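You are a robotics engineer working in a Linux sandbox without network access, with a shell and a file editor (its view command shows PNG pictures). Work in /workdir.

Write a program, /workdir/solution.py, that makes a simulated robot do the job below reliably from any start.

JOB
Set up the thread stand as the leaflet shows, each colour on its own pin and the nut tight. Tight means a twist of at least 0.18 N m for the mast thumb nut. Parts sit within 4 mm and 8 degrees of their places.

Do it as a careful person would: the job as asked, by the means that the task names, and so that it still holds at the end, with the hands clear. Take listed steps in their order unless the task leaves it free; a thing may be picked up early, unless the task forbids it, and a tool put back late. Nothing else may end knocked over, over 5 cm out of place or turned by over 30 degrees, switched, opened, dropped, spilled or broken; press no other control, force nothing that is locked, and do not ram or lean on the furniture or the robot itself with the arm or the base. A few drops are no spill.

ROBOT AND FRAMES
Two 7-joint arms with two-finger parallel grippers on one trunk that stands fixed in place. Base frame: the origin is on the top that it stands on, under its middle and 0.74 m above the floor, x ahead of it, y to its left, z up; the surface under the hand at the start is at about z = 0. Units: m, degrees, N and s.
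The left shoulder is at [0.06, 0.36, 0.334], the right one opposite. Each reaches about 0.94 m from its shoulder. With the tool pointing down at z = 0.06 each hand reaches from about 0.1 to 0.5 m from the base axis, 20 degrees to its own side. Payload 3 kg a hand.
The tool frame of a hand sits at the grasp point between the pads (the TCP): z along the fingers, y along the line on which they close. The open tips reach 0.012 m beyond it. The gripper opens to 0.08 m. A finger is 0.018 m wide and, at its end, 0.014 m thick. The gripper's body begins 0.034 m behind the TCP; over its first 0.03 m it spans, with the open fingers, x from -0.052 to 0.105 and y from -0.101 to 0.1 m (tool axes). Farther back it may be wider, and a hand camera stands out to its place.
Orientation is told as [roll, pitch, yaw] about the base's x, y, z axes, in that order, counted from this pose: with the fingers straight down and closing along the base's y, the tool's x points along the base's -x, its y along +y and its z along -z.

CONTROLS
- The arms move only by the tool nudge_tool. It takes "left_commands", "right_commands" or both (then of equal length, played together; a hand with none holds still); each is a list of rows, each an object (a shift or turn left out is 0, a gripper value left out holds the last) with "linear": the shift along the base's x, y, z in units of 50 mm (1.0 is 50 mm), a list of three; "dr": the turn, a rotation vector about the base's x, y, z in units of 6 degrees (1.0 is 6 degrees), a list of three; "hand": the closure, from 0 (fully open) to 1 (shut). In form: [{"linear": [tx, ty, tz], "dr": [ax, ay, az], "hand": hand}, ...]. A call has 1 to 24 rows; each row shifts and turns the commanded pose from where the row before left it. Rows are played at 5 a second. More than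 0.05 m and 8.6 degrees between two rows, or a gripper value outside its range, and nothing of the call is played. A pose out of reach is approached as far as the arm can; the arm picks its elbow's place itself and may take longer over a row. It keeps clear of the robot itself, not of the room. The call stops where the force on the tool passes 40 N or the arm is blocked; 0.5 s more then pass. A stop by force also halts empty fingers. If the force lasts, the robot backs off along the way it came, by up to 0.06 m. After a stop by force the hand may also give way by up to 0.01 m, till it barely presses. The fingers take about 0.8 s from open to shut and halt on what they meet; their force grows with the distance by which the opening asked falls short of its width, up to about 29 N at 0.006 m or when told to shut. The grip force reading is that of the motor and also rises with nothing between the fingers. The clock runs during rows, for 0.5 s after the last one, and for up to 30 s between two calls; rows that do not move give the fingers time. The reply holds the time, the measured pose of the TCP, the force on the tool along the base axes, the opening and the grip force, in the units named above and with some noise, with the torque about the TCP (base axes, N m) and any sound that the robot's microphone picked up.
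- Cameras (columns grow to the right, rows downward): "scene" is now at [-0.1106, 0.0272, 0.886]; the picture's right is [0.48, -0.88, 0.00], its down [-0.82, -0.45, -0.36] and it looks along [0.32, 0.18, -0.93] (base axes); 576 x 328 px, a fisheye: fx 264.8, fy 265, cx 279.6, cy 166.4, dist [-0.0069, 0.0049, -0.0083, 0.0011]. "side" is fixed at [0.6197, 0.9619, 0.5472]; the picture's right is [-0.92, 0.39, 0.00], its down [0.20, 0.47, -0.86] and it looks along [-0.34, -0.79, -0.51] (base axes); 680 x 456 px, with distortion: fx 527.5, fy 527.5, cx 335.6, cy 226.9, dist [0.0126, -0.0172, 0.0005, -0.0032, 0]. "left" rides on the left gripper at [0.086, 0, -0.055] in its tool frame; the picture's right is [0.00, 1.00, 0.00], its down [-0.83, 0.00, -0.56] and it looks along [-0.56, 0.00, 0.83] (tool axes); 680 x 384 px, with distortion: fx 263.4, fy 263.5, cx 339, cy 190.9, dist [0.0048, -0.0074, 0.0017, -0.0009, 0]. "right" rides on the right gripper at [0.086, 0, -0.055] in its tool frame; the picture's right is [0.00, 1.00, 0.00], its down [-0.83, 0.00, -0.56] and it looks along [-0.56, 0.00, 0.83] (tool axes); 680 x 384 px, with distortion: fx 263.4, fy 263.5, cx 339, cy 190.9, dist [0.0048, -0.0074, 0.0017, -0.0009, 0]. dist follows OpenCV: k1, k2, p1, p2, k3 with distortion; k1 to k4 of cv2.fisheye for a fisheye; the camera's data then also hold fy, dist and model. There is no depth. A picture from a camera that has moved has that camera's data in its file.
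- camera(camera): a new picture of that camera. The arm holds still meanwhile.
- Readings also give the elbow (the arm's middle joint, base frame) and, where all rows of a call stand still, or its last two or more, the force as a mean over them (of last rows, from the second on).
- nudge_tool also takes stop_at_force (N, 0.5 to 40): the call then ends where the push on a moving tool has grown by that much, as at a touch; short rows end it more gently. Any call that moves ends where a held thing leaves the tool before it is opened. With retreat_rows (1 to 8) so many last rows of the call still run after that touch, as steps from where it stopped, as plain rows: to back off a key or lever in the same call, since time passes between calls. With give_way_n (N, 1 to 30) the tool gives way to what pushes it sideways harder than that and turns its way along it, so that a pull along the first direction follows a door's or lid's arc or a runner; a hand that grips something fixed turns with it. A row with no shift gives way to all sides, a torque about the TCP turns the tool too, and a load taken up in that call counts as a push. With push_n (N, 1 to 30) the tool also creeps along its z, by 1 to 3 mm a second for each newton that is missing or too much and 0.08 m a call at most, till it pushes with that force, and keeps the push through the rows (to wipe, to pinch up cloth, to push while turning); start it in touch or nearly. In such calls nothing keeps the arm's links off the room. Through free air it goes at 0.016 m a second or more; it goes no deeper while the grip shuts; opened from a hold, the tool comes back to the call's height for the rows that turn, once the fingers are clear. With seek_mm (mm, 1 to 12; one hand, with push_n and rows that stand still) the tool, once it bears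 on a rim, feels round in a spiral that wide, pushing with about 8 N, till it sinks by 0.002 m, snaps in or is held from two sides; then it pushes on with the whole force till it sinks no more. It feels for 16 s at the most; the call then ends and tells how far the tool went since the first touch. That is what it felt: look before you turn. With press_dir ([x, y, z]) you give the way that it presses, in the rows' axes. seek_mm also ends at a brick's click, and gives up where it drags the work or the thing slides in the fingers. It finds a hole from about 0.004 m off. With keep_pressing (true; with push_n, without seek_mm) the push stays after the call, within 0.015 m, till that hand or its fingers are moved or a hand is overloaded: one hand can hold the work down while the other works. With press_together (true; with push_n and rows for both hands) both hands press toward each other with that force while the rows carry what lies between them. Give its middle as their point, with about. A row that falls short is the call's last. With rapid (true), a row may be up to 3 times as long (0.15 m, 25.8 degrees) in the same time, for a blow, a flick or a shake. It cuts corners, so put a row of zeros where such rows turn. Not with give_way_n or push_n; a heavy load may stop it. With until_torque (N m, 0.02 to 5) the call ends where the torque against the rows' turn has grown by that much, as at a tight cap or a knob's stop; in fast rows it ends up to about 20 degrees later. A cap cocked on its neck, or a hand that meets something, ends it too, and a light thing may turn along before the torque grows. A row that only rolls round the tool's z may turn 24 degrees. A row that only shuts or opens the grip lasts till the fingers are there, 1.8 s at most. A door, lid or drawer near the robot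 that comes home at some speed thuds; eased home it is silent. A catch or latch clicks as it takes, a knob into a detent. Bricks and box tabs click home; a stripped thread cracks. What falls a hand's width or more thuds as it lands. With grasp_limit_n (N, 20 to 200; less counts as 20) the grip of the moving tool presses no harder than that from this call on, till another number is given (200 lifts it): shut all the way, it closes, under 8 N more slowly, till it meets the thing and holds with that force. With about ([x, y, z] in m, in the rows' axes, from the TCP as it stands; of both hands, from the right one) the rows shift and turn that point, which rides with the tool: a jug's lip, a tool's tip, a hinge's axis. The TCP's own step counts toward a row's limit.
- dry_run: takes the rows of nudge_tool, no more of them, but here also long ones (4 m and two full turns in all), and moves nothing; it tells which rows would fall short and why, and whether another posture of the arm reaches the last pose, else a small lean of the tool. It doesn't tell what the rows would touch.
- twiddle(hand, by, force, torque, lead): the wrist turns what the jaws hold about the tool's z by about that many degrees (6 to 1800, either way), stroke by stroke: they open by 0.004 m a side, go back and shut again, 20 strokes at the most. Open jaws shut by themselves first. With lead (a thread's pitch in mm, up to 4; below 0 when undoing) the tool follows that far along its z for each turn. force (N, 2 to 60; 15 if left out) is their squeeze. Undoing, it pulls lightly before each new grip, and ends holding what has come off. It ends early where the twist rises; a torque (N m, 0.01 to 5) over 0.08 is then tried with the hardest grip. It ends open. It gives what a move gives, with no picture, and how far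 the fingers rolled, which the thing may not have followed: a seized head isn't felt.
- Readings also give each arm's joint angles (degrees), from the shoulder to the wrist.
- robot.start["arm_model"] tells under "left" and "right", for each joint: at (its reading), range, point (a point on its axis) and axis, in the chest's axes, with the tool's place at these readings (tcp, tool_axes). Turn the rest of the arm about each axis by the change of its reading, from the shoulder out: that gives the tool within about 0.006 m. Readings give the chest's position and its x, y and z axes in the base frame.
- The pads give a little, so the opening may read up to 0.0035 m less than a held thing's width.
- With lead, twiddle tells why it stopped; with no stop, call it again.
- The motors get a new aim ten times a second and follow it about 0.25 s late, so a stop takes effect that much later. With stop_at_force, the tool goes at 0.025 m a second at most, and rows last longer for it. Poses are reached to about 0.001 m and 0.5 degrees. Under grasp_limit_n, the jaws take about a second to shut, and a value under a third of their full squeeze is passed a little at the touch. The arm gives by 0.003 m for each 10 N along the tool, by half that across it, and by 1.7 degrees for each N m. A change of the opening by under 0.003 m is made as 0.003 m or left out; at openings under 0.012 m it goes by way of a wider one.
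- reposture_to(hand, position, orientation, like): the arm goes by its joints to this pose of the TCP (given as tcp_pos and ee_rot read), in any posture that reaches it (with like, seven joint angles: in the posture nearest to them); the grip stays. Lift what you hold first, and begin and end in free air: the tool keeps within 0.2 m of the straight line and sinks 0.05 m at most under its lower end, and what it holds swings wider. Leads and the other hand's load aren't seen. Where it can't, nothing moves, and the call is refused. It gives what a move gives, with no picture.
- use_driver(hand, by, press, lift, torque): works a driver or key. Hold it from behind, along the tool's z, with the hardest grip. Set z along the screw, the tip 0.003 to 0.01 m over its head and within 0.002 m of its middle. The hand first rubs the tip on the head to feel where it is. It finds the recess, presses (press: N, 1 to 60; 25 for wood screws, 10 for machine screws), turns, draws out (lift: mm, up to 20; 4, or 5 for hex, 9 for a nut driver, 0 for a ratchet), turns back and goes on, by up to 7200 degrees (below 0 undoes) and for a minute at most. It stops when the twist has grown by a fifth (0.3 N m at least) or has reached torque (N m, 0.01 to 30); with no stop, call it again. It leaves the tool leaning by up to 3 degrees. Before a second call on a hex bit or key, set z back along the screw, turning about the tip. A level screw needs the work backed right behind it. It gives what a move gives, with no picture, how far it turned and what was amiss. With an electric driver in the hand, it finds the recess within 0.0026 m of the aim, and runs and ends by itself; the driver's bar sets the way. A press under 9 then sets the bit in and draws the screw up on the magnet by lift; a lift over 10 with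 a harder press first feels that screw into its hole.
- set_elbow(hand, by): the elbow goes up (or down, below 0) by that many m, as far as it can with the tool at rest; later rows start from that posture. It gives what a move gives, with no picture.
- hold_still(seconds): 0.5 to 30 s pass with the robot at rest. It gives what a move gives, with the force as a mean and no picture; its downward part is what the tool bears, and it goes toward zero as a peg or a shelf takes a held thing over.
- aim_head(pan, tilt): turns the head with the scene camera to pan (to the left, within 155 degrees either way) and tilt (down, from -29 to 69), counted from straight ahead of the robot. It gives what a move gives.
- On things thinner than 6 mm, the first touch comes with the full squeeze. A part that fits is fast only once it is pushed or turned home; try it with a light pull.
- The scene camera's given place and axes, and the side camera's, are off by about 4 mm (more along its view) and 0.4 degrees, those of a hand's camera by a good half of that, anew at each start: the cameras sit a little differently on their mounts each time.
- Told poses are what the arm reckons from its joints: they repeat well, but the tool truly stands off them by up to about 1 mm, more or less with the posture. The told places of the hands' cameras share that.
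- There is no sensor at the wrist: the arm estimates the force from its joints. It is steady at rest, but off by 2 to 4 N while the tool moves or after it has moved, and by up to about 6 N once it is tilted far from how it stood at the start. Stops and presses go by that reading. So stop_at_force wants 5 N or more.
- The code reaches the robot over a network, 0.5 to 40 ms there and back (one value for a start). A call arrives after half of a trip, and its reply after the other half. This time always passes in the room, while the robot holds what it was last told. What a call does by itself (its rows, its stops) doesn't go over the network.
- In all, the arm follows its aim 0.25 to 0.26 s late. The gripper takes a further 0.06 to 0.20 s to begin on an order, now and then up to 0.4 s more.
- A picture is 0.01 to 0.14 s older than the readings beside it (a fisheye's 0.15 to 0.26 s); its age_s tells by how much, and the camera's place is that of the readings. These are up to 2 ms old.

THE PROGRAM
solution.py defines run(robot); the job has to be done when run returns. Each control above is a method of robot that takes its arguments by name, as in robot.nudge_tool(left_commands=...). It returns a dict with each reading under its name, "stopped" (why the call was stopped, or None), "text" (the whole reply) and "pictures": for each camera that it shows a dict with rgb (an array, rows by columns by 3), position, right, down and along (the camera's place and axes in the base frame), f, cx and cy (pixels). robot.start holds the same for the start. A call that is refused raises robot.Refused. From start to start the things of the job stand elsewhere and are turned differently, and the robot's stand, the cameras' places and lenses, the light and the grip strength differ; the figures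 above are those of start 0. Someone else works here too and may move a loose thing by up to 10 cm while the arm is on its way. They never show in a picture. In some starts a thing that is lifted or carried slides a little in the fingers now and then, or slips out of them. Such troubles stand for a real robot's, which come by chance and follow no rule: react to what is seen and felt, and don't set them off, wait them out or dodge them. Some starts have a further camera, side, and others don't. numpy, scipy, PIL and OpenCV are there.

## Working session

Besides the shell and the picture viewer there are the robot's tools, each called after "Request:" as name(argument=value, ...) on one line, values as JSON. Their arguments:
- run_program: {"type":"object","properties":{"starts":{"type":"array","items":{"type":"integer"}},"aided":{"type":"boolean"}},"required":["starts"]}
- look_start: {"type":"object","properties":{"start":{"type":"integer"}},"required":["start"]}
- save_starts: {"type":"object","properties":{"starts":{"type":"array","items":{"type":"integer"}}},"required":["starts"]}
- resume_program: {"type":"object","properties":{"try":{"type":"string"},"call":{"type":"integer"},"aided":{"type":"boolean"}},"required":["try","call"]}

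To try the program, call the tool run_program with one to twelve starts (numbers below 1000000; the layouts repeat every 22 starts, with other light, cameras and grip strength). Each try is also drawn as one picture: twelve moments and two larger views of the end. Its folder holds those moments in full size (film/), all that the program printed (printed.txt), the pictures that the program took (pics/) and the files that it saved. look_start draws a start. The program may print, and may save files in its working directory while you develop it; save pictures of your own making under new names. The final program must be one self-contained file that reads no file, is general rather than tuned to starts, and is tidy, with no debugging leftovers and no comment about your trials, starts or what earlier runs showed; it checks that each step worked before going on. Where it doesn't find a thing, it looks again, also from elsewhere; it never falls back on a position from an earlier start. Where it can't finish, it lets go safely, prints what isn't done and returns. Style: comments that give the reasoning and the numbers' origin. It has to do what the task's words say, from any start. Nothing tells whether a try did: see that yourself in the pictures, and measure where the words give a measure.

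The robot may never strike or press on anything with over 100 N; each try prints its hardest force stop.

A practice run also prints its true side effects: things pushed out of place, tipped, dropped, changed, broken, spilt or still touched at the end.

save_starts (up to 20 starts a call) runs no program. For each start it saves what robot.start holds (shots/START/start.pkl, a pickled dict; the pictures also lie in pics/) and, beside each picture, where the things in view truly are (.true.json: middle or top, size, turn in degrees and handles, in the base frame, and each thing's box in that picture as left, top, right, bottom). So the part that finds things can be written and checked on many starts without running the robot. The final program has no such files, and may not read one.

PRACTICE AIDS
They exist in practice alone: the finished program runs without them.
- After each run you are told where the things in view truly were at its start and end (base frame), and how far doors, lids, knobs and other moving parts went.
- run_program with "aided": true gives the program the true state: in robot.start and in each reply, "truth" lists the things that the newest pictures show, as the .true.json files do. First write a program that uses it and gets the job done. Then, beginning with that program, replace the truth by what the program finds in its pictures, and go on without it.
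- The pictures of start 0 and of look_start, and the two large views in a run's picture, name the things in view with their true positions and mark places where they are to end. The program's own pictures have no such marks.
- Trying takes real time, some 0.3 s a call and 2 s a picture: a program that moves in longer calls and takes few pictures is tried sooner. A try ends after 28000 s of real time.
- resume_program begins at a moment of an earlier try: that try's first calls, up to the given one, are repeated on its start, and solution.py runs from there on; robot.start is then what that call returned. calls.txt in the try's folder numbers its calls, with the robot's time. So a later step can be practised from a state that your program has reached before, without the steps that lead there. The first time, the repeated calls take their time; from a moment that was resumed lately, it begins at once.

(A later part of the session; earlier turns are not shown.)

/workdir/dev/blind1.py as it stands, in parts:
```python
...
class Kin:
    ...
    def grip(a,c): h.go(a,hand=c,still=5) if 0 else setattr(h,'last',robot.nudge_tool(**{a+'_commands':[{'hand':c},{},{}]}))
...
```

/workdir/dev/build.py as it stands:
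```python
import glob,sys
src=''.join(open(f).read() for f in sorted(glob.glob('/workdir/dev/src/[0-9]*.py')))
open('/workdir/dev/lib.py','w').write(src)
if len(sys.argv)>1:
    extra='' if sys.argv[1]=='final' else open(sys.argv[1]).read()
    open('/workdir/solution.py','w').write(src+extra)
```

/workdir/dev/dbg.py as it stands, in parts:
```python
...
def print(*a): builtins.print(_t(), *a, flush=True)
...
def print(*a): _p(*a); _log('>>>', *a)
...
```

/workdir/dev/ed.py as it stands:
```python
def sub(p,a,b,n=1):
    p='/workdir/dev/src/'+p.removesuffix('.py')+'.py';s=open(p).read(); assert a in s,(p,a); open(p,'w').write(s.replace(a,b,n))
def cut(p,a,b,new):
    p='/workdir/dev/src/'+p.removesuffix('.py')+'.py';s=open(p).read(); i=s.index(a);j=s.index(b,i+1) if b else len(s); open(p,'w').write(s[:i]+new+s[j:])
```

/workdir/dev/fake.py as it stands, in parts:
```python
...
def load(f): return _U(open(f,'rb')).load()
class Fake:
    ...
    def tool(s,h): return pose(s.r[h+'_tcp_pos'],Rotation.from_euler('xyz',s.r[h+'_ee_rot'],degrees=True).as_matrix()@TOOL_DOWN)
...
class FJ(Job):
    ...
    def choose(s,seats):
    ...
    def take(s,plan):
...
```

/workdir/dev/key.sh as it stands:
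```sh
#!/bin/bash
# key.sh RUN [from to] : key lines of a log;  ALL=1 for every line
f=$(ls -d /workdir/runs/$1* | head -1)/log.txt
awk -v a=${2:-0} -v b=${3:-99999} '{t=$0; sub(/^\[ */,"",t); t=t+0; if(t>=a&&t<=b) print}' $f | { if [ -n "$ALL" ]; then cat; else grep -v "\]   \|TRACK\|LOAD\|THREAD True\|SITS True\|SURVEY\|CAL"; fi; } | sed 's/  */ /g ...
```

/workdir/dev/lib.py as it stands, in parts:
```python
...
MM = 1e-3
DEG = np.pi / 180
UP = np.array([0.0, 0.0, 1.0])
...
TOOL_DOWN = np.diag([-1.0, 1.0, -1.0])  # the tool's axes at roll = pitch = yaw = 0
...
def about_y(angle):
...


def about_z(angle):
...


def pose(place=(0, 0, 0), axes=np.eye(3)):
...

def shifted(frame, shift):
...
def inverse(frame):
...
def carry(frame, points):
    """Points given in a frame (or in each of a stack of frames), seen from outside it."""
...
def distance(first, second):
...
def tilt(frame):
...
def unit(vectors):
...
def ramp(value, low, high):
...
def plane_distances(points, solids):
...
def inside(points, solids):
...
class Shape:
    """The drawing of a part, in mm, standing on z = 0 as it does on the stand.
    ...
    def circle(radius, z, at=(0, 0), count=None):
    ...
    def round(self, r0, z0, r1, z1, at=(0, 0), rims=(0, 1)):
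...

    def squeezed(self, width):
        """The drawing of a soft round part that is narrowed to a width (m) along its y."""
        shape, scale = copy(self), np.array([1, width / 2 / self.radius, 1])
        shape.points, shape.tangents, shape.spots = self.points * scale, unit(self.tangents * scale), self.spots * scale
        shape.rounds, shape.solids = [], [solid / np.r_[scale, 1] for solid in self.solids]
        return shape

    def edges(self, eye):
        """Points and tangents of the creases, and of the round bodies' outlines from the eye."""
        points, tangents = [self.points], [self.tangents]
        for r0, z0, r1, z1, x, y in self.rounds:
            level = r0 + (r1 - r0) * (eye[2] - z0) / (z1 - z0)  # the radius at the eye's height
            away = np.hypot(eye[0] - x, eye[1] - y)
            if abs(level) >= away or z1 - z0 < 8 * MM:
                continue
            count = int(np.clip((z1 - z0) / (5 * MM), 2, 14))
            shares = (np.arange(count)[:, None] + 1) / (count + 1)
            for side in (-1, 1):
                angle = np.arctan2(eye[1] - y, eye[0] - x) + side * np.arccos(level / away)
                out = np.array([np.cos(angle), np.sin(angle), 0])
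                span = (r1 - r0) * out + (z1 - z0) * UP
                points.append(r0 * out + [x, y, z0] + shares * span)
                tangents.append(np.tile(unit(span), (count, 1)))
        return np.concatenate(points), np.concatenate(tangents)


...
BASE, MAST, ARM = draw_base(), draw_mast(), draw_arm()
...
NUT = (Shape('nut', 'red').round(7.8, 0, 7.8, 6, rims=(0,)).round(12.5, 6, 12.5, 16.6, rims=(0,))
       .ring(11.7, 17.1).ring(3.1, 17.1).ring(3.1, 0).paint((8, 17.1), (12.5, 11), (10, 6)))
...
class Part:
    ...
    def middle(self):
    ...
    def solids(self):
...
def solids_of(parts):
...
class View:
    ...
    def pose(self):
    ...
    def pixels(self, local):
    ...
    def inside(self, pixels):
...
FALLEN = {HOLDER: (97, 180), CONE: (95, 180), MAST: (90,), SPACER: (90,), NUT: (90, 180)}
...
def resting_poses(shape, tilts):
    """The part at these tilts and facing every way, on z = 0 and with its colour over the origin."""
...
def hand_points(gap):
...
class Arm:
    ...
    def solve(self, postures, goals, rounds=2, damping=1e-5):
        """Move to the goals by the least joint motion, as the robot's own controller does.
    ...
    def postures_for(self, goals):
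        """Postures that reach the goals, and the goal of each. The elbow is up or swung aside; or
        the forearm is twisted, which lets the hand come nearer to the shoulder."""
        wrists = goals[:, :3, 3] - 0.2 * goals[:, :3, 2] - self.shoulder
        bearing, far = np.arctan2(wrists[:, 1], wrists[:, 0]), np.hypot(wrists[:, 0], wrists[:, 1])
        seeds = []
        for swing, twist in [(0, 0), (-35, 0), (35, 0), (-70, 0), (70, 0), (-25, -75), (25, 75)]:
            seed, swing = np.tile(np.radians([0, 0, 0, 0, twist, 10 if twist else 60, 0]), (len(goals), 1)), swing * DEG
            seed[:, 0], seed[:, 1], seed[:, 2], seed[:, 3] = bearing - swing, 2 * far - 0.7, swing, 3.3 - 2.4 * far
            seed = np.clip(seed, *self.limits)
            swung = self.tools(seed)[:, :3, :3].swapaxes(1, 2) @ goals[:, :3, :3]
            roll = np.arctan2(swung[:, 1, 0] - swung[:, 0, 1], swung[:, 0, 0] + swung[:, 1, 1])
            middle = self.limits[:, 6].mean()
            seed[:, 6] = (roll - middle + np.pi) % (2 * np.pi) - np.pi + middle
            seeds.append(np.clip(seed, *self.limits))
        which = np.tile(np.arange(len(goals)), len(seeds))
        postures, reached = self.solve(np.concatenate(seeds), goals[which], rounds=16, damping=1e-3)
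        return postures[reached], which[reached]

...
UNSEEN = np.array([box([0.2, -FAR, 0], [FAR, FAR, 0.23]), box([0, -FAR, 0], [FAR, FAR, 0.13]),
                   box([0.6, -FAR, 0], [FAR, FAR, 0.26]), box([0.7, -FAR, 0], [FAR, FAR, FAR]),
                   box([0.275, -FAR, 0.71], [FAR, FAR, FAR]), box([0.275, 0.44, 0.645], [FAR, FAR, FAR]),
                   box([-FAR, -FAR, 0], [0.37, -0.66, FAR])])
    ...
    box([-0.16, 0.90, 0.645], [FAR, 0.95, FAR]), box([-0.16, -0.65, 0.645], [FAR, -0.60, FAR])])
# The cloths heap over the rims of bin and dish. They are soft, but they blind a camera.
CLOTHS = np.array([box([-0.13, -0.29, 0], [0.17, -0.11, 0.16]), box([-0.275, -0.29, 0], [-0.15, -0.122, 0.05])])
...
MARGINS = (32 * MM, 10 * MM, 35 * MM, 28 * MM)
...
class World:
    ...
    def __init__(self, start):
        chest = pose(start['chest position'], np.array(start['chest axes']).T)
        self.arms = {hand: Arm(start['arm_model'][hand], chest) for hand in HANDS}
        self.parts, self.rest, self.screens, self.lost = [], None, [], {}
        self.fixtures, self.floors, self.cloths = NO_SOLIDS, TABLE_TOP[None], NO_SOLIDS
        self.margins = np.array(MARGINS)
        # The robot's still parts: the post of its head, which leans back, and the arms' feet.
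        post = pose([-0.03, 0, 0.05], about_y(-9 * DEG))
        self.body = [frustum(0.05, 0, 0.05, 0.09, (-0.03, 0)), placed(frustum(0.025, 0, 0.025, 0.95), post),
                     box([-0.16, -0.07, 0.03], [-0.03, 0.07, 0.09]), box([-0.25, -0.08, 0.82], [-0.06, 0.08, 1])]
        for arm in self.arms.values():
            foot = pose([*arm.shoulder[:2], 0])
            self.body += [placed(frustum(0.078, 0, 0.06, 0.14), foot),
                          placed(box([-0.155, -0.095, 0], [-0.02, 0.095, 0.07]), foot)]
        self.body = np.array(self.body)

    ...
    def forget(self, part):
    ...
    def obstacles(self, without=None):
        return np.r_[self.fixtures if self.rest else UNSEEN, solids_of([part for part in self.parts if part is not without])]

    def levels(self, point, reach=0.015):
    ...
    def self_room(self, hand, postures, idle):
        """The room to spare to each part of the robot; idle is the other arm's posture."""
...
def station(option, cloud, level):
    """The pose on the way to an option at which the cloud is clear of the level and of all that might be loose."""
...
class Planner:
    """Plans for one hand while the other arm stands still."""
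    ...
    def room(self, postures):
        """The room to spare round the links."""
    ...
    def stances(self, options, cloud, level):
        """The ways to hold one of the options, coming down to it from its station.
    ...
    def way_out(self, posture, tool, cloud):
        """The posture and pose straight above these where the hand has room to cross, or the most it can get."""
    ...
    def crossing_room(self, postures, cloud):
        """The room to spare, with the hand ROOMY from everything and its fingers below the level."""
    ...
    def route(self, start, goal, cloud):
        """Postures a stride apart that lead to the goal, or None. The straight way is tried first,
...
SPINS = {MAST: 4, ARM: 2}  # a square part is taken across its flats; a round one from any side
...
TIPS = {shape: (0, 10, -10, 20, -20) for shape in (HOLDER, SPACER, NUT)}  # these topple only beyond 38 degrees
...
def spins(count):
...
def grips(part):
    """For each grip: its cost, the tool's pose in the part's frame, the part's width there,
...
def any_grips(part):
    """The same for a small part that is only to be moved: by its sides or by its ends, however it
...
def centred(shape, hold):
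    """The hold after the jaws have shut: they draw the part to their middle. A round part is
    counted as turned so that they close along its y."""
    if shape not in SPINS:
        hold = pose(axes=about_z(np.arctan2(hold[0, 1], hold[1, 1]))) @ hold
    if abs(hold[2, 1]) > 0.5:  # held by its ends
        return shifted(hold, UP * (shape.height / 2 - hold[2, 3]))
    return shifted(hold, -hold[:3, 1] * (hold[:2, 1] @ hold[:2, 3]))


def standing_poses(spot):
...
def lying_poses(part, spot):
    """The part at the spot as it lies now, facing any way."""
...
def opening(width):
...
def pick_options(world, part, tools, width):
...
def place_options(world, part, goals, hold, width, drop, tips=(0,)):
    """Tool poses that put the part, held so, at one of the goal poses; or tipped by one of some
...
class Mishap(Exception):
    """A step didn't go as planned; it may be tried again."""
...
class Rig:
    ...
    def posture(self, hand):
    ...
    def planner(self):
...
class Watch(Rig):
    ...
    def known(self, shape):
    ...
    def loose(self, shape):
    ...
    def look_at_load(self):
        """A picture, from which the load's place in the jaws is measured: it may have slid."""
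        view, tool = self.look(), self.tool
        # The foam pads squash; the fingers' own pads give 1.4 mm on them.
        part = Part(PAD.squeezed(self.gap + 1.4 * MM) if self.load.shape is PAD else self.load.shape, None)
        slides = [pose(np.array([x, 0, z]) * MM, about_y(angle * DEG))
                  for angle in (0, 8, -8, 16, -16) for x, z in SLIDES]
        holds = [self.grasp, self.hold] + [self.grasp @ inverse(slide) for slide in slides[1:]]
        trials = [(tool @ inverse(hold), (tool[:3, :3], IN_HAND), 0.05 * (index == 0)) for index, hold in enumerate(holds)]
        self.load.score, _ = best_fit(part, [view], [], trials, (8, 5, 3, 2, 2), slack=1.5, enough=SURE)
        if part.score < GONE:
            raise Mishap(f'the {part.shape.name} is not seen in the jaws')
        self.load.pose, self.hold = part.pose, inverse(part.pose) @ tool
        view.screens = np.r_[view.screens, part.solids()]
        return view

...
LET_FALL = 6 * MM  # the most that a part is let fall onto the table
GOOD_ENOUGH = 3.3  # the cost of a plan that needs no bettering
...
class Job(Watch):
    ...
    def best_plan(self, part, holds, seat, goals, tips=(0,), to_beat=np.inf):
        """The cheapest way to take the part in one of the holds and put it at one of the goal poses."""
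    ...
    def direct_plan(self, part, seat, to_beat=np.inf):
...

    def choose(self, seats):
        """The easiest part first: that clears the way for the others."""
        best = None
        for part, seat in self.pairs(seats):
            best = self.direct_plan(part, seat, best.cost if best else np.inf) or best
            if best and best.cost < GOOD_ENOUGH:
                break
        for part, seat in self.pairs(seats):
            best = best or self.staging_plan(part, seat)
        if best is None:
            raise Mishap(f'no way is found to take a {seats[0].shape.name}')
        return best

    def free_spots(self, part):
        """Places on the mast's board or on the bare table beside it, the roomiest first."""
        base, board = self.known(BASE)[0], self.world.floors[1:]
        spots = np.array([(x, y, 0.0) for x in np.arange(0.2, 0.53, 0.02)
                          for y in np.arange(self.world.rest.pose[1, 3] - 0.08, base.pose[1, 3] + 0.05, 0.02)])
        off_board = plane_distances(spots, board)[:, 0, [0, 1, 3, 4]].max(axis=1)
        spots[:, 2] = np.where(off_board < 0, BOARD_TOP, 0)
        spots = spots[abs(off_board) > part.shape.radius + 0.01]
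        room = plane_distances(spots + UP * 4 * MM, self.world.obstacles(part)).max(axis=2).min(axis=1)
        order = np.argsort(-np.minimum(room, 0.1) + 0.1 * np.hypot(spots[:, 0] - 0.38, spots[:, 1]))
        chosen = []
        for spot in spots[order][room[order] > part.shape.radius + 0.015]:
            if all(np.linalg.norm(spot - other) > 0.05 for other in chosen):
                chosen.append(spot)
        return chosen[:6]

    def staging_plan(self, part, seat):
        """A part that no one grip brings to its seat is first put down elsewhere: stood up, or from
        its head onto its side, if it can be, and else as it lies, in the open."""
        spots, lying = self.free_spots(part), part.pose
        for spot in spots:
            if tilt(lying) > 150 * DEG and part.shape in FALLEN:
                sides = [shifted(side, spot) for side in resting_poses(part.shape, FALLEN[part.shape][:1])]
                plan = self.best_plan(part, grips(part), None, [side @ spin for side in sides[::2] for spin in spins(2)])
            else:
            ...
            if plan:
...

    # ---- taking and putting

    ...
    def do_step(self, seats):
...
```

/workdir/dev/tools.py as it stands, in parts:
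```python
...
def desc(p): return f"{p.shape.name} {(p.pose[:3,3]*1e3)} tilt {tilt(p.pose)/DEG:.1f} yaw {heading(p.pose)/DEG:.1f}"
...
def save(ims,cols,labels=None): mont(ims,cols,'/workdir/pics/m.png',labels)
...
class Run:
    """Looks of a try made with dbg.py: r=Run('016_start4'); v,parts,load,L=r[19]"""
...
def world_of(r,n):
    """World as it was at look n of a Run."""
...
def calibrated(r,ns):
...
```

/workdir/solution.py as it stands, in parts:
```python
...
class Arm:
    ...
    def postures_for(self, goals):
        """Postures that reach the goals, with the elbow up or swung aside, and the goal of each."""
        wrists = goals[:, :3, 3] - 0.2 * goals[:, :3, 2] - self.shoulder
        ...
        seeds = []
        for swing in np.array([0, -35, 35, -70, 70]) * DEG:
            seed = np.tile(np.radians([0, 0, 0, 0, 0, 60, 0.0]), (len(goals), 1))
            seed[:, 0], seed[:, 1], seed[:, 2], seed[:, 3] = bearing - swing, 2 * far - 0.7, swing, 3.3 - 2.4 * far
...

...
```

```bash
cd /workdir/dev; export OMP_NUM_THREADS=1; python3 - <<'EOF'
from ed import *
sub('5_arm','''        """Postures that reach the goals, and the goal of each. The elbow is up or swung aside; or
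        the forearm is twisted, which lets the hand come nearer to the shoulder."""''','''        """Postures that reach the goals, with the elbow up or swung aside, and the goal of each."""''')
sub('5_arm','''        for swing, twist in [(0, 0), (-35, 0), (35, 0), (-70, 0), (70, 0), (-25, -75), (25, 75)]:
            seed, swing = np.tile(np.radians([0, 0, 0, 0, twist, 10 if twist else 60, 0]), (len(goals), 1)), swing * DEG''','''        for swing in np.array([0, -35, 35, -70, 70]) * DEG:
            seed = np.tile(np.radians([0, 0, 0, 0, 0, 60, 0.0]), (len(goals), 1))''')
sub('9b_job','''        order = np.argsort(-np.minimum(room, 0.1) + 0.1 * np.hypot(spots[:, 0] - 0.38, spots[:, 1]))
''','''        off_shoulder = cdist(spots[:, :2], [arm.shoulder[:2] for arm in self.world.arms.values()]).min(axis=1)
        cramped = ramp(off_shoulder, 0.34, 0.31)  # there the elbow can't fold enough for a hand that points down
        order = np.argsort(-np.minimum(room, 0.1) + 0.1 * np.hypot(spots[:, 0] - 0.38, spots[:, 1]) + 0.05 * cramped)
''')
EOF
python3 build.py; cat > /tmp/a.py <<'EOF'
from fake import *
for n in (16,6):
    j=load(f'/tmp/st{n}nut.pkl')
    seat=j.seats[-1]; p=j.loose(NUT)[0]
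    print(desc(p),(p.pose[:2,3]-j.world.rest.pose[:2,3])*1e3,[ (s*1e3).round() for s in j.free_spots(p)])
    j.line='';j.do_step([seat]);print(j.line)
EOF
PYTHONPATH=$PYTHONPATH:. python3 /tmp/a.py
```

```text
nut [ 304.8 -463.6    8. ] tilt 0.0 yaw -0.0 [-178.2  -18.6] [array([ 400., -345.,    8.]), array([ 460., -325.,    8.]), array([ 380., -445.,    8.]), array([ 500., -105.,    0.]), array([ 500., -165.,    0.]), array([ 340., -365.,    8.])]
 nut*R5.4/20 nutR3.7
nut [ 523.4 -344.8   11.8] tilt 84.2 yaw -0.9 [ 40.4 -49.8] [array([ 360., -195.,    8.]), array([ 420., -195.,    8.]), array([ 380., -255.,    8.]), array([200.,  25.,   0.]), array([200., -35.,   0.]), array([ 400., -315.,    8.])]
   Once more: the right arm finds no way there.
   Once more: the right arm finds no way there.
   Once more: the right arm finds no way there.
   Elsewhere: the right arm finds no way there.
   Elsewhere: the right arm finds no way there.
   Elsewhere: the right arm finds no way there.
   Elsewhere: the right arm finds no way there.
   Elsewhere: the right arm finds no way there.
   Elsewhere: the right arm finds no way there.
   !! unreachable right [ 361.7 -195.8   71.4] [ -44.2   11.3   67.3  166.8    4.2    8.6 -100.8]
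 nut*R6.7/84 nut*L11.0/45 nutR2.9
```

```bash
cd /workdir/dev; export OMP_NUM_THREADS=1; cat > /tmp/a.py <<'EOF'
from fake import *
j=load(f'/tmp/st6nut.pkl')
seat=j.seats[-1]; p=j.loose(NUT)[0]
print(desc(j.known(BASE)[0]))
plan=j.choose([seat]);print(plan.hand,plan.cost,plan.goals[0][:3,3]*1e3,tilt(plan.goals[0])/DEG,plan.tips)
j.take(plan);print('tool',j.tool[:3,3]*1e3,np.degrees(j.posture('right')).round(),j.hold.round(3),j.gap)
opts=place_options(j.world,p,plan.goals,j.hold,j.gap,LET_FALL,plan.tips);print(len(opts))
pl=j.planner();cloud=j.cloud
st=pl.stances(opts,cloud,0);print(len(st))
print('here room',pl.crossing_room(j.posture('right')[None],cloud)*1e3,pl.room(j.posture('right')[None])*1e3)
here,high=pl.way_out(j.posture('right'),j.tool,cloud);print(high[:3,3]*1e3,pl.crossing_room(here[None],cloud)*1e3)
for c,i,q in st[:6]:
    top=station(opts[i],cloud,0);g=pl.way_out(q,top,cloud)[0];print(c,np.degrees(q).round(),pl.crossing_room(g[None],cloud)*1e3,pl.route(here,g,cloud) is not None)
EOF
PYTHONPATH=$PYTHONPATH:. python3 /tmp/a.py
```

```text
base [356.4  -6.3  -1.3] tilt 0.0 yaw -0.6
right 6.749278871568573 [ 351.7 -194.9   19.8] 84.22182638914501 (0,)
tool [ 531.6 -343.3  161.5] [ 53.   6. -49. 142.  -9.  35. 103.] [[-1.   0.   0.2 -0. ]
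 [ 0.2  0.1  1.  -0. ]
 [-0.   1.  -0.1  0. ]
 [ 0.   0.   0.   1. ]] 0.01855940674378582
0
0
here room [-7.9] [23.6]
[ 531.6 -343.3  176.5] [7.1]
```

```bash
cd /workdir/dev; export OMP_NUM_THREADS=1; python3 - <<'EOF'
from ed import *
cut('2_shapes','    def squeezed(self, width):','    def edges(self, eye):','''    def squeezed(self, width, across):
        """The drawing of a soft part that is narrowed to a width (m) in a direction."""
        shape, warp = copy(self), np.eye(3) - np.outer(across, across) * (1 - width / np.ptp(self.points @ across))
        shape.points, shape.tangents, shape.spots = self.points @ warp, unit(self.tangents @ warp), self.spots @ warp
        shape.rounds, shape.solids = [], [solid @ np.linalg.inv(pose(axes=warp)) for solid in self.solids]
        return shape

''')
sub('9a_watch','PAD.squeezed(self.gap + 1.4 * MM) if','PAD.squeezed(self.gap + 1.4 * MM, self.grasp[:3, 1]) if')
sub('7_grips','''    """The hold after the jaws have shut: they draw the part to their middle. A round part is
    counted as turned so that they close along its y."""
    if shape not in SPINS:
        hold = pose(axes=about_z(np.arctan2(hold[0, 1], hold[1, 1]))) @ hold
''','''    """The hold after the jaws have shut: they draw the part to their middle."""
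''')
EOF
python3 build.py; python3 lint.py lib.py; cat > /tmp/a.py <<'EOF'
from fake import *
for n in (6,):
    j=load(f'/tmp/st{n}nut.pkl')
    seat=j.seats[-1]; p=j.loose(NUT)[0]
    j.line='';j.do_step([seat]);print(j.line)
EOF
PYTHONPATH=$PYTHONPATH:. python3 /tmp/a.py
```

```text
unused: ['heading']
attrs never set: set() | methods never called: []
   !! unreachable right [ 361.7 -195.8   71.4] [ -44.2   11.3   67.3  166.8    4.2    8.6 -100.8]
 nut*R6.7/84 nut*L11.0/45 nutR2.9
```

```bash
cd /workdir/dev; export OMP_NUM_THREADS=1; cat > /tmp/a.py <<'EOF'
from fake import *
j=load(f'/tmp/st3nut.pkl')
seat=j.seats[-1]; p=j.loose(NUT)[0]
print(desc(p),p.pose[:3,2].round(2),p.middle*1e3)
pl=Planner(j.world,'right',j.parked['left'],p)
for lean in (0,10,20,32,45,-10,-20,-32,-45):
    row=''
    for yaw in range(0,360,15):
        axes=about_z(yaw*DEG)@about_y(lean*DEG)@TOOL_DOWN
        c='.'
        for back in (0,.005,.009):
            T=pose(p.middle-back*axes[:,2],axes);w=np.ptp(p.shape.bulk@(inverse(p.pose)@T)[:3,1])
            o=pick_options(j.world,p,[T],w)
            if o:
                ps,_=pl.arm.postures_for(np.array([x.tool for x in o]))
                c=max(c,'S' if pl.stances(o,hand_points(w),0) else 'R' if len(ps) and pl.room(ps).max()>0 else 'K' if len(ps) else 'H')
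        row+=c
    print('%4d'%lean,row)
EOF
PYTHONPATH=$PYTHONPATH:. python3 /tmp/a.py
```

```text
nut [ 318.3 -434.2   12.8] tilt 89.6 yaw -93.2 [-0.1 -1.   0. ] [ 317.6 -442.5   12.8]
   0 ........................
  10 .........HHHH...........
  20 ........RHHHH...........
  32 ........RRHHH...........
  45 .......RR...............
 -10 ........................
 -20 ........................
 -32 H...................HHHH
 -45 ........................
```

```bash
cd /workdir/dev; export OMP_NUM_THREADS=1; cat > /tmp/a.py <<'EOF'
from fake import *
j=load(f'/tmp/st3nut.pkl');w=j.world
seat=j.seats[-1]; p=j.loose(NUT)[0]
pl=Planner(j.world,'right',j.parked['left'],p)
def st(T,slant):
    ps,_=pl.arm.postures_for(T[None]);out=[]
    for q in ps:
        s=f'{np.degrees(q).round()} '
        for h in np.arange(0,.16,.02):
            q,ok=pl.arm.solve(q[None],shifted(T,slant*h),rounds=3);r=w.self_room('right',q,j.parked['left'])[:,0];o=pl.room(q)[0];q=q[0]
            s+=(f'{o*1e3:.0f}' + (f'({r.argmin()})' if o<0 and r.min()==o else '')+' ') if ok[0] else 'X '
        out.append(s)
    return out
for yaw,lean in ((90,40),(90,45),(102,45),(120,32)):
  for back in (0,.005):
    axes=about_z(yaw*DEG)@about_y(lean*DEG)@TOOL_DOWN
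    T=pose(p.middle-back*axes[:,2],axes);wd=np.ptp(p.shape.bulk@(inverse(p.pose)@T)[:3,1])
    pts=carry(T,hand_points(opening(wd)))
    d=plane_distances(pts,np.r_[w.obstacles(),w.floors]).max(2)
    print(yaw,lean,back,[(k,round(d[:,k].min()*1e3,1)) for k in np.argsort(d.min(0))[:3]],len(w.fixtures),len(w.obstacles()))
  for sl in (UP,T[:3,2]/T[2,2],UP+[.5,0,0]):
    print('  ',sl.round(2),*st(T,sl)[:3],sep='\n      ')
EOF
PYTHONPATH=$PYTHONPATH:. python3 /tmp/a.py
```

```text
90 40 0 [(np.int64(2), np.float64(-7.0)), (np.int64(49), np.float64(-2.5)), (np.int64(50), np.float64(3.1))] 11 49
90 40 0.005 [(np.int64(2), np.float64(-5.2)), (np.int64(49), np.float64(1.4)), (np.int64(47), np.float64(5.2))] 11 49
  
      [0. 0. 1.]
      [ -7.  16.   3. 163. -92.  41.  -1.] 32 28 16 6 X X X X 
      [ 32.  19. -32. 163. -88.  30.  -1.] 18 6 -5(0) -12(0) X X X X 
      [-50.  23.  43. 163. -98.  55.  -3.] 7 -11(0) -29(0) -46(0) X X X X 
  
      [0.  0.8 1. ]
      [ -7.  16.   3. 163. -92.  41.  -1.] 32 29 17 5 -1(0) -0(0) 7 18 
      [ 32.  19. -32. 163. -88.  30.  -1.] 18 11 10 13 18 24 25 28 
      [-50.  23.  43. 163. -98.  55.  -3.] 7 -14(0) -33(0) -47(0) X X X 5 
  
      [0.5 0.  1. ]
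      [ -7.  16.   3. 163. -92.  41.  -1.] 32 36 33 32 32 34 38 45 
      [ 32.  19. -32. 163. -88.  30.  -1.] 18 14 12 13 17 23 30 39 
      [-50.  23.  43. 163. -98.  55.  -3.] 7 -4(0) -13(0) -20(0) -23(0) -21(0) -13(0) -2(0) 
90 45 0 [(np.int64(2), np.float64(-7.1)), (np.int64(50), np.float64(-3.0)), (np.int64(49), np.float64(-2.4))] 11 49
90 45 0.005 [(np.int64(2), np.float64(-5.1)), (np.int64(50), np.float64(0.6)), (np.int64(49), np.float64(1.2))] 11 49
  
      [0. 0. 1.]
      [ -1.  18.   2. 162. -89.  46.   0.] 37 31 22 12 4 X X X 
      [ 37.  22. -32. 162. -83.  34.  -1.] 23 12 1 -7(0) -12(0) X X X 
      [-43.  24.  40. 162. -95.  60.  -0.] 14 -3(0) -20(0) -36(0) X X X X 
  
      [0. 1. 1.]
      [ -1.  18.   2. 162. -89.  46.   0.] 37 35 26 17 5 12 2 17 
      [ 37.  22. -32. 162. -83.  34.  -1.] 23 20 21 20 5 12 2 17 
      [-43.  24.  40. 162. -95.  60.  -0.] 14 -5(0) -21(0) -32(0) -31(0) -16(0) 2 17 
  
      [0.5 0.  1. ]
      [ -1.  18.   2. 162. -89.  46.   0.] 37 40 38 38 40 41 45 45 
      [ 37.  22. -32. 162. -83.  34.  -1.] 23 19 18 18 21 25 32 39 
      [-43.  24.  40. 162. -95.  60.  -0.] 14 4 -4(0) -10(0) -13(0) -12(0) -7(0) 1 
102 45 0 [(np.int64(2), np.float64(-4.7)), (np.int64(50), np.float64(-3.0)), (np.int64(49), np.float64(-2.4))] 11 49
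102 45 0.005 [(np.int64(2), np.float64(-1.2)), (np.int64(50), np.float64(0.6)), (np.int64(49), np.float64(1.2))] 11 49
  
      [0. 0. 1.]
      [  -9.   17.    9.  165. -104.   48.    2.] 25 18 7 X X X X X 
      [  30.   20.  -27.  164. -101.   37.    5.] 13 -2(0) -16(0) X X X X X 
      [ -61.   31.   53.  166. -110.   69.   -5.] -6(0) -26(0) -48(0) X X X X X 
  
      [-0.2  1.   1. ]
      [  -9.   17.    9.  165. -104.   48.    2.] 25 16 0 X X X X X 
      [  30.   20.  -27.  164. -101.   37.    5.] 13 0 -6(0) X X X X X 
      [ -61.   31.   53.  166. -110.   69.   -5.] -6(0) -33(0) -58(0) X X X X -8(0) 
  
      [0.5 0.  1. ]
      [  -9.   17.    9.  165. -104.   48.    2.] 25 26 23 19 17 16 16 19 
      [  30.   20.  -27.  164. -101.   37.    5.] 13 5 0 -2(0) -2(0) 1 6 13 
      [ -61.   31.   53.  166. -110.   69.   -5.] -6(0) -20(0) -32(0) -44(0) -52(0) -51(0) -46(0) -37(0) 
120 32 0 [(np.int64(50), np.float64(-2.9)), (np.int64(49), np.float64(-2.4)), (np.int64(47), np.float64(4.2))] 11 49
120 32 0.005 [(np.int64(50), np.float64(-0.7)), (np.int64(49), np.float64(1.9)), (np.int64(47), np.float64(3.5))] 11 49
  
      [0. 0. 1.]
      [ -59.   18.   41.  168. -130.   41.  -12.] 29 16 4 X X X X X 
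      [   1.   14.  -12.  165. -132.   29.    2.] 29 19 0 X X X X X 
      [  30.   19.  -36.  163. -135.   23.   12.] 24 -3(0) -33(0) X X X X X 
  
      [-0.3  0.5  1. ]
      [ -59.   18.   41.  168. -130.   41.  -12.] 29 7 X X X X X X 
      [   1.   14.  -12.  165. -132.   29.    2.] 29 12 X X X X X X 
      [  30.   19.  -36.  163. -135.   23.   12.] 24 -13(0) X X X X X X 
  
      [0.5 0.  1. ]
      [ -59.   18.   41.  168. -130.   41.  -12.] 29 19 11 3 -7(0) -21(0) -39(0) X 
      [   1.   14.  -12.  165. -132.   29.    2.] 29 19 15 6 -0(0) -2(0) 1 3 
      [  30.   19.  -36.  163. -135.   23.   12.] 24 5 -16(0) -34(0) -44(0) -46(0) -42(0) -34(0) 
```

```bash
cd /workdir/dev; export OMP_NUM_THREADS=1; cat tools.py | head -70; ls ../runs/024_start69/pics | head -5;  ./key.sh 024_start69 | tail -12
```

```text
import pickle,sys,time
sys.path.insert(0,'/workdir/dev');sys.path.insert(0,'/workdir')
from lib import *
from mont import mont
np.set_printoptions(precision=1,suppress=True,linewidth=170)
MOUNT=pose([.086,0,-.055],turn(turn_of(np.c_[[0,1,0],[-.83,0,-.56],[-.56,0,.83]])))
def view(run,name,cam,gap=.08):
    p=pickle.load(open(f'/workdir/runs/{run}/{name}.pkl','rb'))[0]
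    told=pose(p['position'],turn(turn_of(np.c_[p['right'],p['down'],p['along']])))
    return View(p,cam,told@inverse(MOUNT),gap)
def P(shape,x,y,z=0,yaw=0): return Part(shape,pose(np.array([x,y,z])*MM,about_z(yaw*DEG)))
def desc(p): return f"{p.shape.name} {(p.pose[:3,3]*1e3)} tilt {tilt(p.pose)/DEG:.1f} yaw {heading(p.pose)/DEG:.1f}"
def overlay(v,parts,others=(),size=330,crop=True):
    uvs=[];cols=[]
    for p in parts:
        pts,n,off,cl,sh=matches(p,v,2,in_the_way(p,v,list(others)+list(parts)))
        if len(pts): uvs.append(v.pixels(carry(inverse(v.pose),pts)));cols+= [(0,255,0) if c>.5 and abs(o)<.8 else (0,0,255) for o,c in zip(off,cl)]
    uv=np.concatenate(uvs) if uvs else np.zeros((0,2))
    if crop and len(uv):
        c=(uv.min(0)+uv.max(0))/2; sc=size/((uv.max(0)-uv.min(0)).max()*1.15+10); sz=(size,size)
    else: c=np.array([340,192]);sc=1;sz=(680,384)
    A=np.array([[-sc,0,sz[0]/2+sc*c[0]],[0,-sc,sz[1]/2+sc*c[1]]])
    im=cv2.warpAffine(np.clip(v.image,0,255).astype(np.uint8)[...,::-1].copy(),A,sz,flags=cv2.INTER_CUBIC)
    for a,col in zip(uv@A[:,:2].T+A[:,2],cols): cv2.circle(im,tuple(np.round(a*16).astype(int)),16 if crop else 8,col,-1,cv2.LINE_AA,4)
    return im
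def save(ims,cols,labels=None): mont(ims,cols,'/workdir/pics/m.png',labels)
import glob,re
SH={s.name:s for s in (BASE,MAST,ARM,PAD,HOLDER,CONE,SPACER,NUT)}
class Run:
    """Looks of a try made with dbg.py: r=Run('016_start4'); v,parts,load,L=r[19]"""
    def __init__(s,name):
        s.dir=glob.glob(f'/workdir/runs/{name}*')[0];s.L={};f=open(s.dir+'/looks.pkl','rb')
        try:
            while True: l=pickle.load(f);s.L[l['n']]=l
        except EOFError: pass
        s.files=sorted((p for p in glob.glob(s.dir+'/pics/*.png') if not p.split('/')[-1].startswith('000')),key=lambda p:int(p.split('/')[-1].split('_')[0]));s.cams={h:Camera() for h in HANDS}
    def __getitem__(s,n):
        l=s.L[n];cam=s.cams[l['hand']];cam.offset=l['offset'].copy();cam.gains=l['gains']
        v=View(dict(l['pic'],rgb=cv2.imread(s.files[n-1])[...,::-1].copy()),cam,l['tool'],l['gap']);v.n=n
        parts=[Part(SH[a],p) for a,p,_ in l['parts']];load=next((p for p,x in zip(parts,l['parts']) if x[2]),None)
        return v,parts,load,l
def world_of(r,n):
    """World as it was at look n of a Run."""
    s=int(r.dir.split('start')[-1]);w=World(pickle.load(open(f'/workdir/shots/{s%22}/start.pkl','rb')))
    first=next(k for k in sorted(r.L) if any(a=='mast' for a,_,_ in r.L[k]['parts']))
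    w.furnish([Part(MAST,p) for a,p,_ in r.L[first]['parts'] if a=='mast'][0]);w.parts=r[n][1];return w
def calibrated(r,ns):
    vs=[r[n][0] for n in ns]
    for h in HANDS: r.cams[h].offset=[l for l in r.L.values() if l['hand']==h][-1]['offset'].copy()
    return vs
000_left.json
000_left.png
000_right.json
000_right.png
000_scene.json
[1101.9 142 c617 p135] >>> Once more: no way is found to take a nut.
[1101.9 145 c617 p135] >>> Once more: no way is found to take a nut.
[1101.9 147 c617 p135] >>> Once more: no way is found to take a nut.
[1101.9 150 c617 p135] >>> Once more: no way is found to take a nut.
[1101.9 152 c617 p135] >>> Once more: no way is found to take a nut.
[1101.9 154 c617 p135] >>> Once more: no way is found to take a nut.
[1101.9 157 c617 p135] >>> Once more: no way is found to take a nut.
[1101.9 159 c617 p135] >>> Once more: no way is found to take a nut.
[1101.9 161 c617 p135] >>> Once more: no way is found to take a nut.
[1101.9 161 c617 p135] >>> Stopping: the tries are used up.
[1132.5 162 c621 p135] >>> Not done: nut, tightening the nut.
[1132.5 162 c621 p135] >>> END
```

```bash
cd /workdir/dev; export OMP_NUM_THREADS=1; cat > /tmp/a.py <<'EOF'
from tools import *
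r=Run('024_start69');w=world_of(r,60);nut=[p for p in w.parts if p.shape is NUT][0];print(desc(nut),w.rest.pose[:3,3]*1e3)
ims=[];lab=[]
for n in range(1,60):
    l=r.L[n]
    if l['hand']!='right': continue
    v=calibrated(r,[n])[0]
    px=v.pixels(carry(inverse(v.pose),nut.middle[None]))[0]
    d=distance(v.pose,nut.pose)
    if v.inside(px) and d<.45:
        im=np.clip(v.image,0,255).astype(np.uint8)[...,::-1]
        sc=4*d/.35;A=np.array([[-sc,0,200+sc*px[0]],[0,-sc,200+sc*px[1]]]);im=cv2.warpAffine(im.copy(),A,(400,400),flags=cv2.INTER_CUBIC)
        for z in (0,.08):
            c=Shape.circle(21,z*1e3,(w.rest.pose[0,3]*1e3-121,w.rest.pose[1,3]*1e3-119),24)[0]
            for a in v.pixels(carry(inverse(v.pose),c))@A[:,:2].T+A[:,2]: cv2.circle(im,tuple(a.astype(int)),1,(0,255,255) if z else (255,0,255),-1)
        ims.append(im);lab.append(f'{n} {(v.pose[:3,3]*1e3).round()}')
print(len(ims));save(ims[:6],3,lab[:6])
EOF
PYTHONPATH=$PYTHONPATH:. python3 /tmp/a.py
```

```text
nut [ 317.1 -436.2   12.2] tilt 86.9 yaw -95.8 [ 485.2 -345.7    8. ]
12
```

View /workdir/pics/m.png

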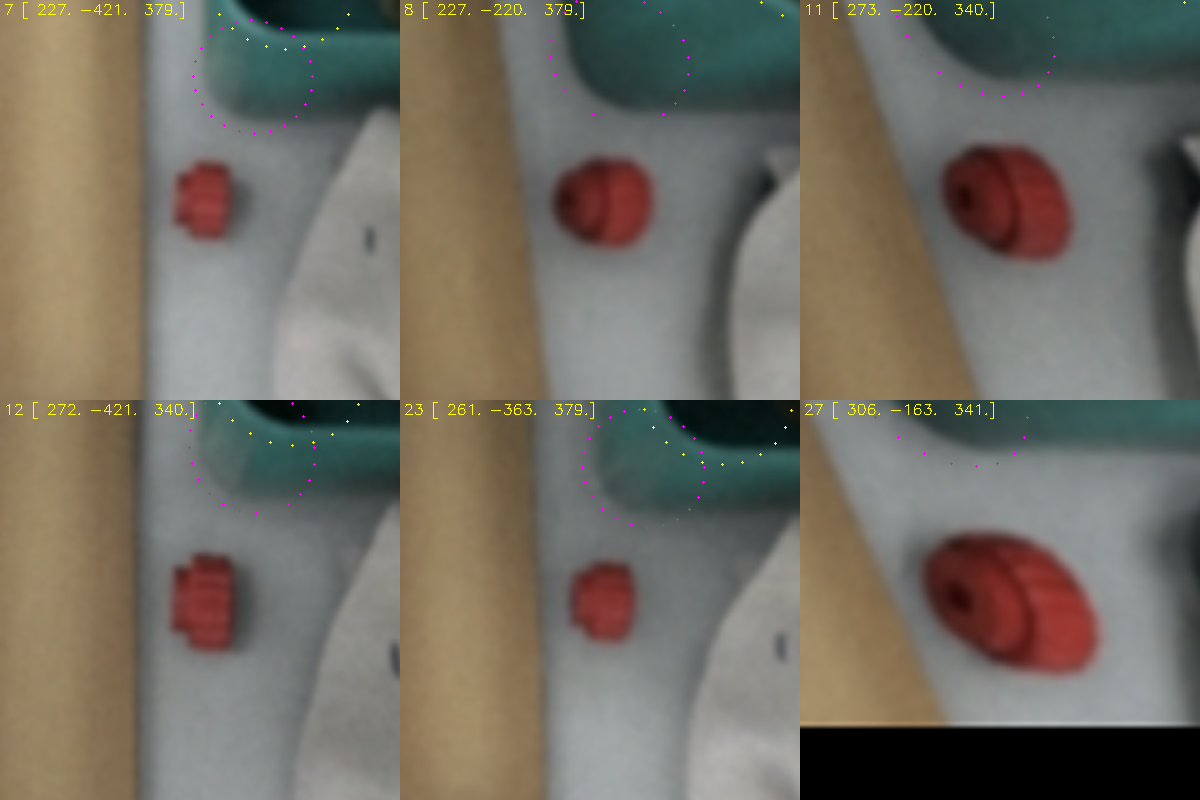

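```bash
cd /workdir/dev; export OMP_NUM_THREADS=1; python3 - <<'EOF'
from ed import *
cut('9b_job','    def choose(self, seats):','    def free_spots(self, part):','''    def choose(self, seats):
        """The easiest part first: that clears the way for the others. If there is no other way, the
        hand may brush the bin or the dish, which are light and give way by those few mm."""
        pairs, best = self.pairs(seats), None
        for self.world.brush in (0, 4 * MM, 8 * MM, 12 * MM):
            for part, seat in pairs:
                best = self.direct_plan(part, seat, best.cost if best else np.inf) or best
                if best and best.cost < GOOD_ENOUGH:
                    break
            for part, seat in pairs:
                best = best or self.staging_plan(part, seat)
            if best:
                return best
        self.world.forget(pairs[0][0])  # it may lie otherwise than it seemed to: it is sought anew
        raise Mishap(f'no way is found to take a {seats[0].shape.name}')

''')
cut('9b_job','    def staging_plan(self, part, seat):','    # ---- taking and putting','''    def righting_plan(self, part, spot):
        """Stand the part up at the spot; or, from its head, lay it on its side there."""
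        if tilt(part.pose) > 150 * DEG and part.shape in FALLEN:
            sides = [shifted(side, spot) for side in resting_poses(part.shape, FALLEN[part.shape][:1])]
            return self.best_plan(part, grips(part), None, [side @ spin for side in sides[::2] for spin in spins(2)])
        return self.best_plan(part, grips(part), None, standing_poses(spot), TIPS.get(part.shape, (0,)))

    def staging_plan(self, part, seat):
        """A part that no one grip brings to its seat is first put down where one does. If it
        can't be stood up at once, it is laid in the open, facing a way from which it can."""
        def cost_from(frame, planner, aim):
            real, part.pose = part.pose, frame
            onward, part.pose = planner(part, aim), real
            return onward.cost if onward else np.inf

        spots = []
        for spot in self.free_spots(part):
            if cost_from(pose(spot), self.direct_plan, seat) < np.inf:
                spots.append(spot)
                plan = self.righting_plan(part, spot)
                if plan:
                    return plan
        holds = [grip for grip in any_grips(part) if pick_options(self.world, part, grip[3], grip[2])]
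        for spot in spots if holds else ():
            goals = np.array(lying_poses(part, spot))
            costs = np.array([cost_from(goal, self.righting_plan, spot) for goal in goals])
            plan = costs.min() < np.inf and self.best_plan(part, holds, None, goals[costs < costs.min() + 2])
            if plan:
                return plan
        return None

''')
sub('6_room','''        self.margins = np.array(MARGINS)
''','''        self.margins, self.brush = np.array(MARGINS), 0.0
''')
sub('6_room','''        return np.r_[self.fixtures if self.rest else UNSEEN, solids_of([part for part in self.parts if part is not without])]
''','''        solids = np.r_[self.fixtures if self.rest else UNSEEN, solids_of([part for part in self.parts if part is not without])]
        solids[LIGHT, :, 3] += self.brush * (abs(solids[LIGHT, :, 2]) < 0.5)
        return solids
''')
sub('6_room','''# The cloths heap''','''LIGHT = slice(0, 4)  # of these, the bin and the dish stand loose
# The cloths heap''')
EOF
python3 build.py; python3 lint.py lib.py; cat > /tmp/a.py <<'EOF'
from fake import *
for n in (3,6,16):
    j=load(f'/tmp/st{n}nut.pkl');j.world.brush=0;t=time.process_time()
    seat=j.seats[-1]; p=j.loose(NUT)[0]
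    j.line='';j.do_step([seat]);print(j.line,time.process_time()-t)
EOF
PYTHONPATH=$PYTHONPATH:. python3 /tmp/a.py
```

```text
unused: ['heading']
attrs never set: set() | methods never called: []
 nut*R12.1/135 nut*R8.3/60 nutR2.7 58.942666857
 nut*R7.9/84 nut*R9.9/45 nutR4.1 8.838746586999996
 nut*R5.4/20 nutR3.7 3.393264316
```

```bash
cd /workdir/dev; python3 build.py dbg.py; python3 lint.py ../solution.py
```

```text
unused: []
attrs never set: set() | methods never called: []
```

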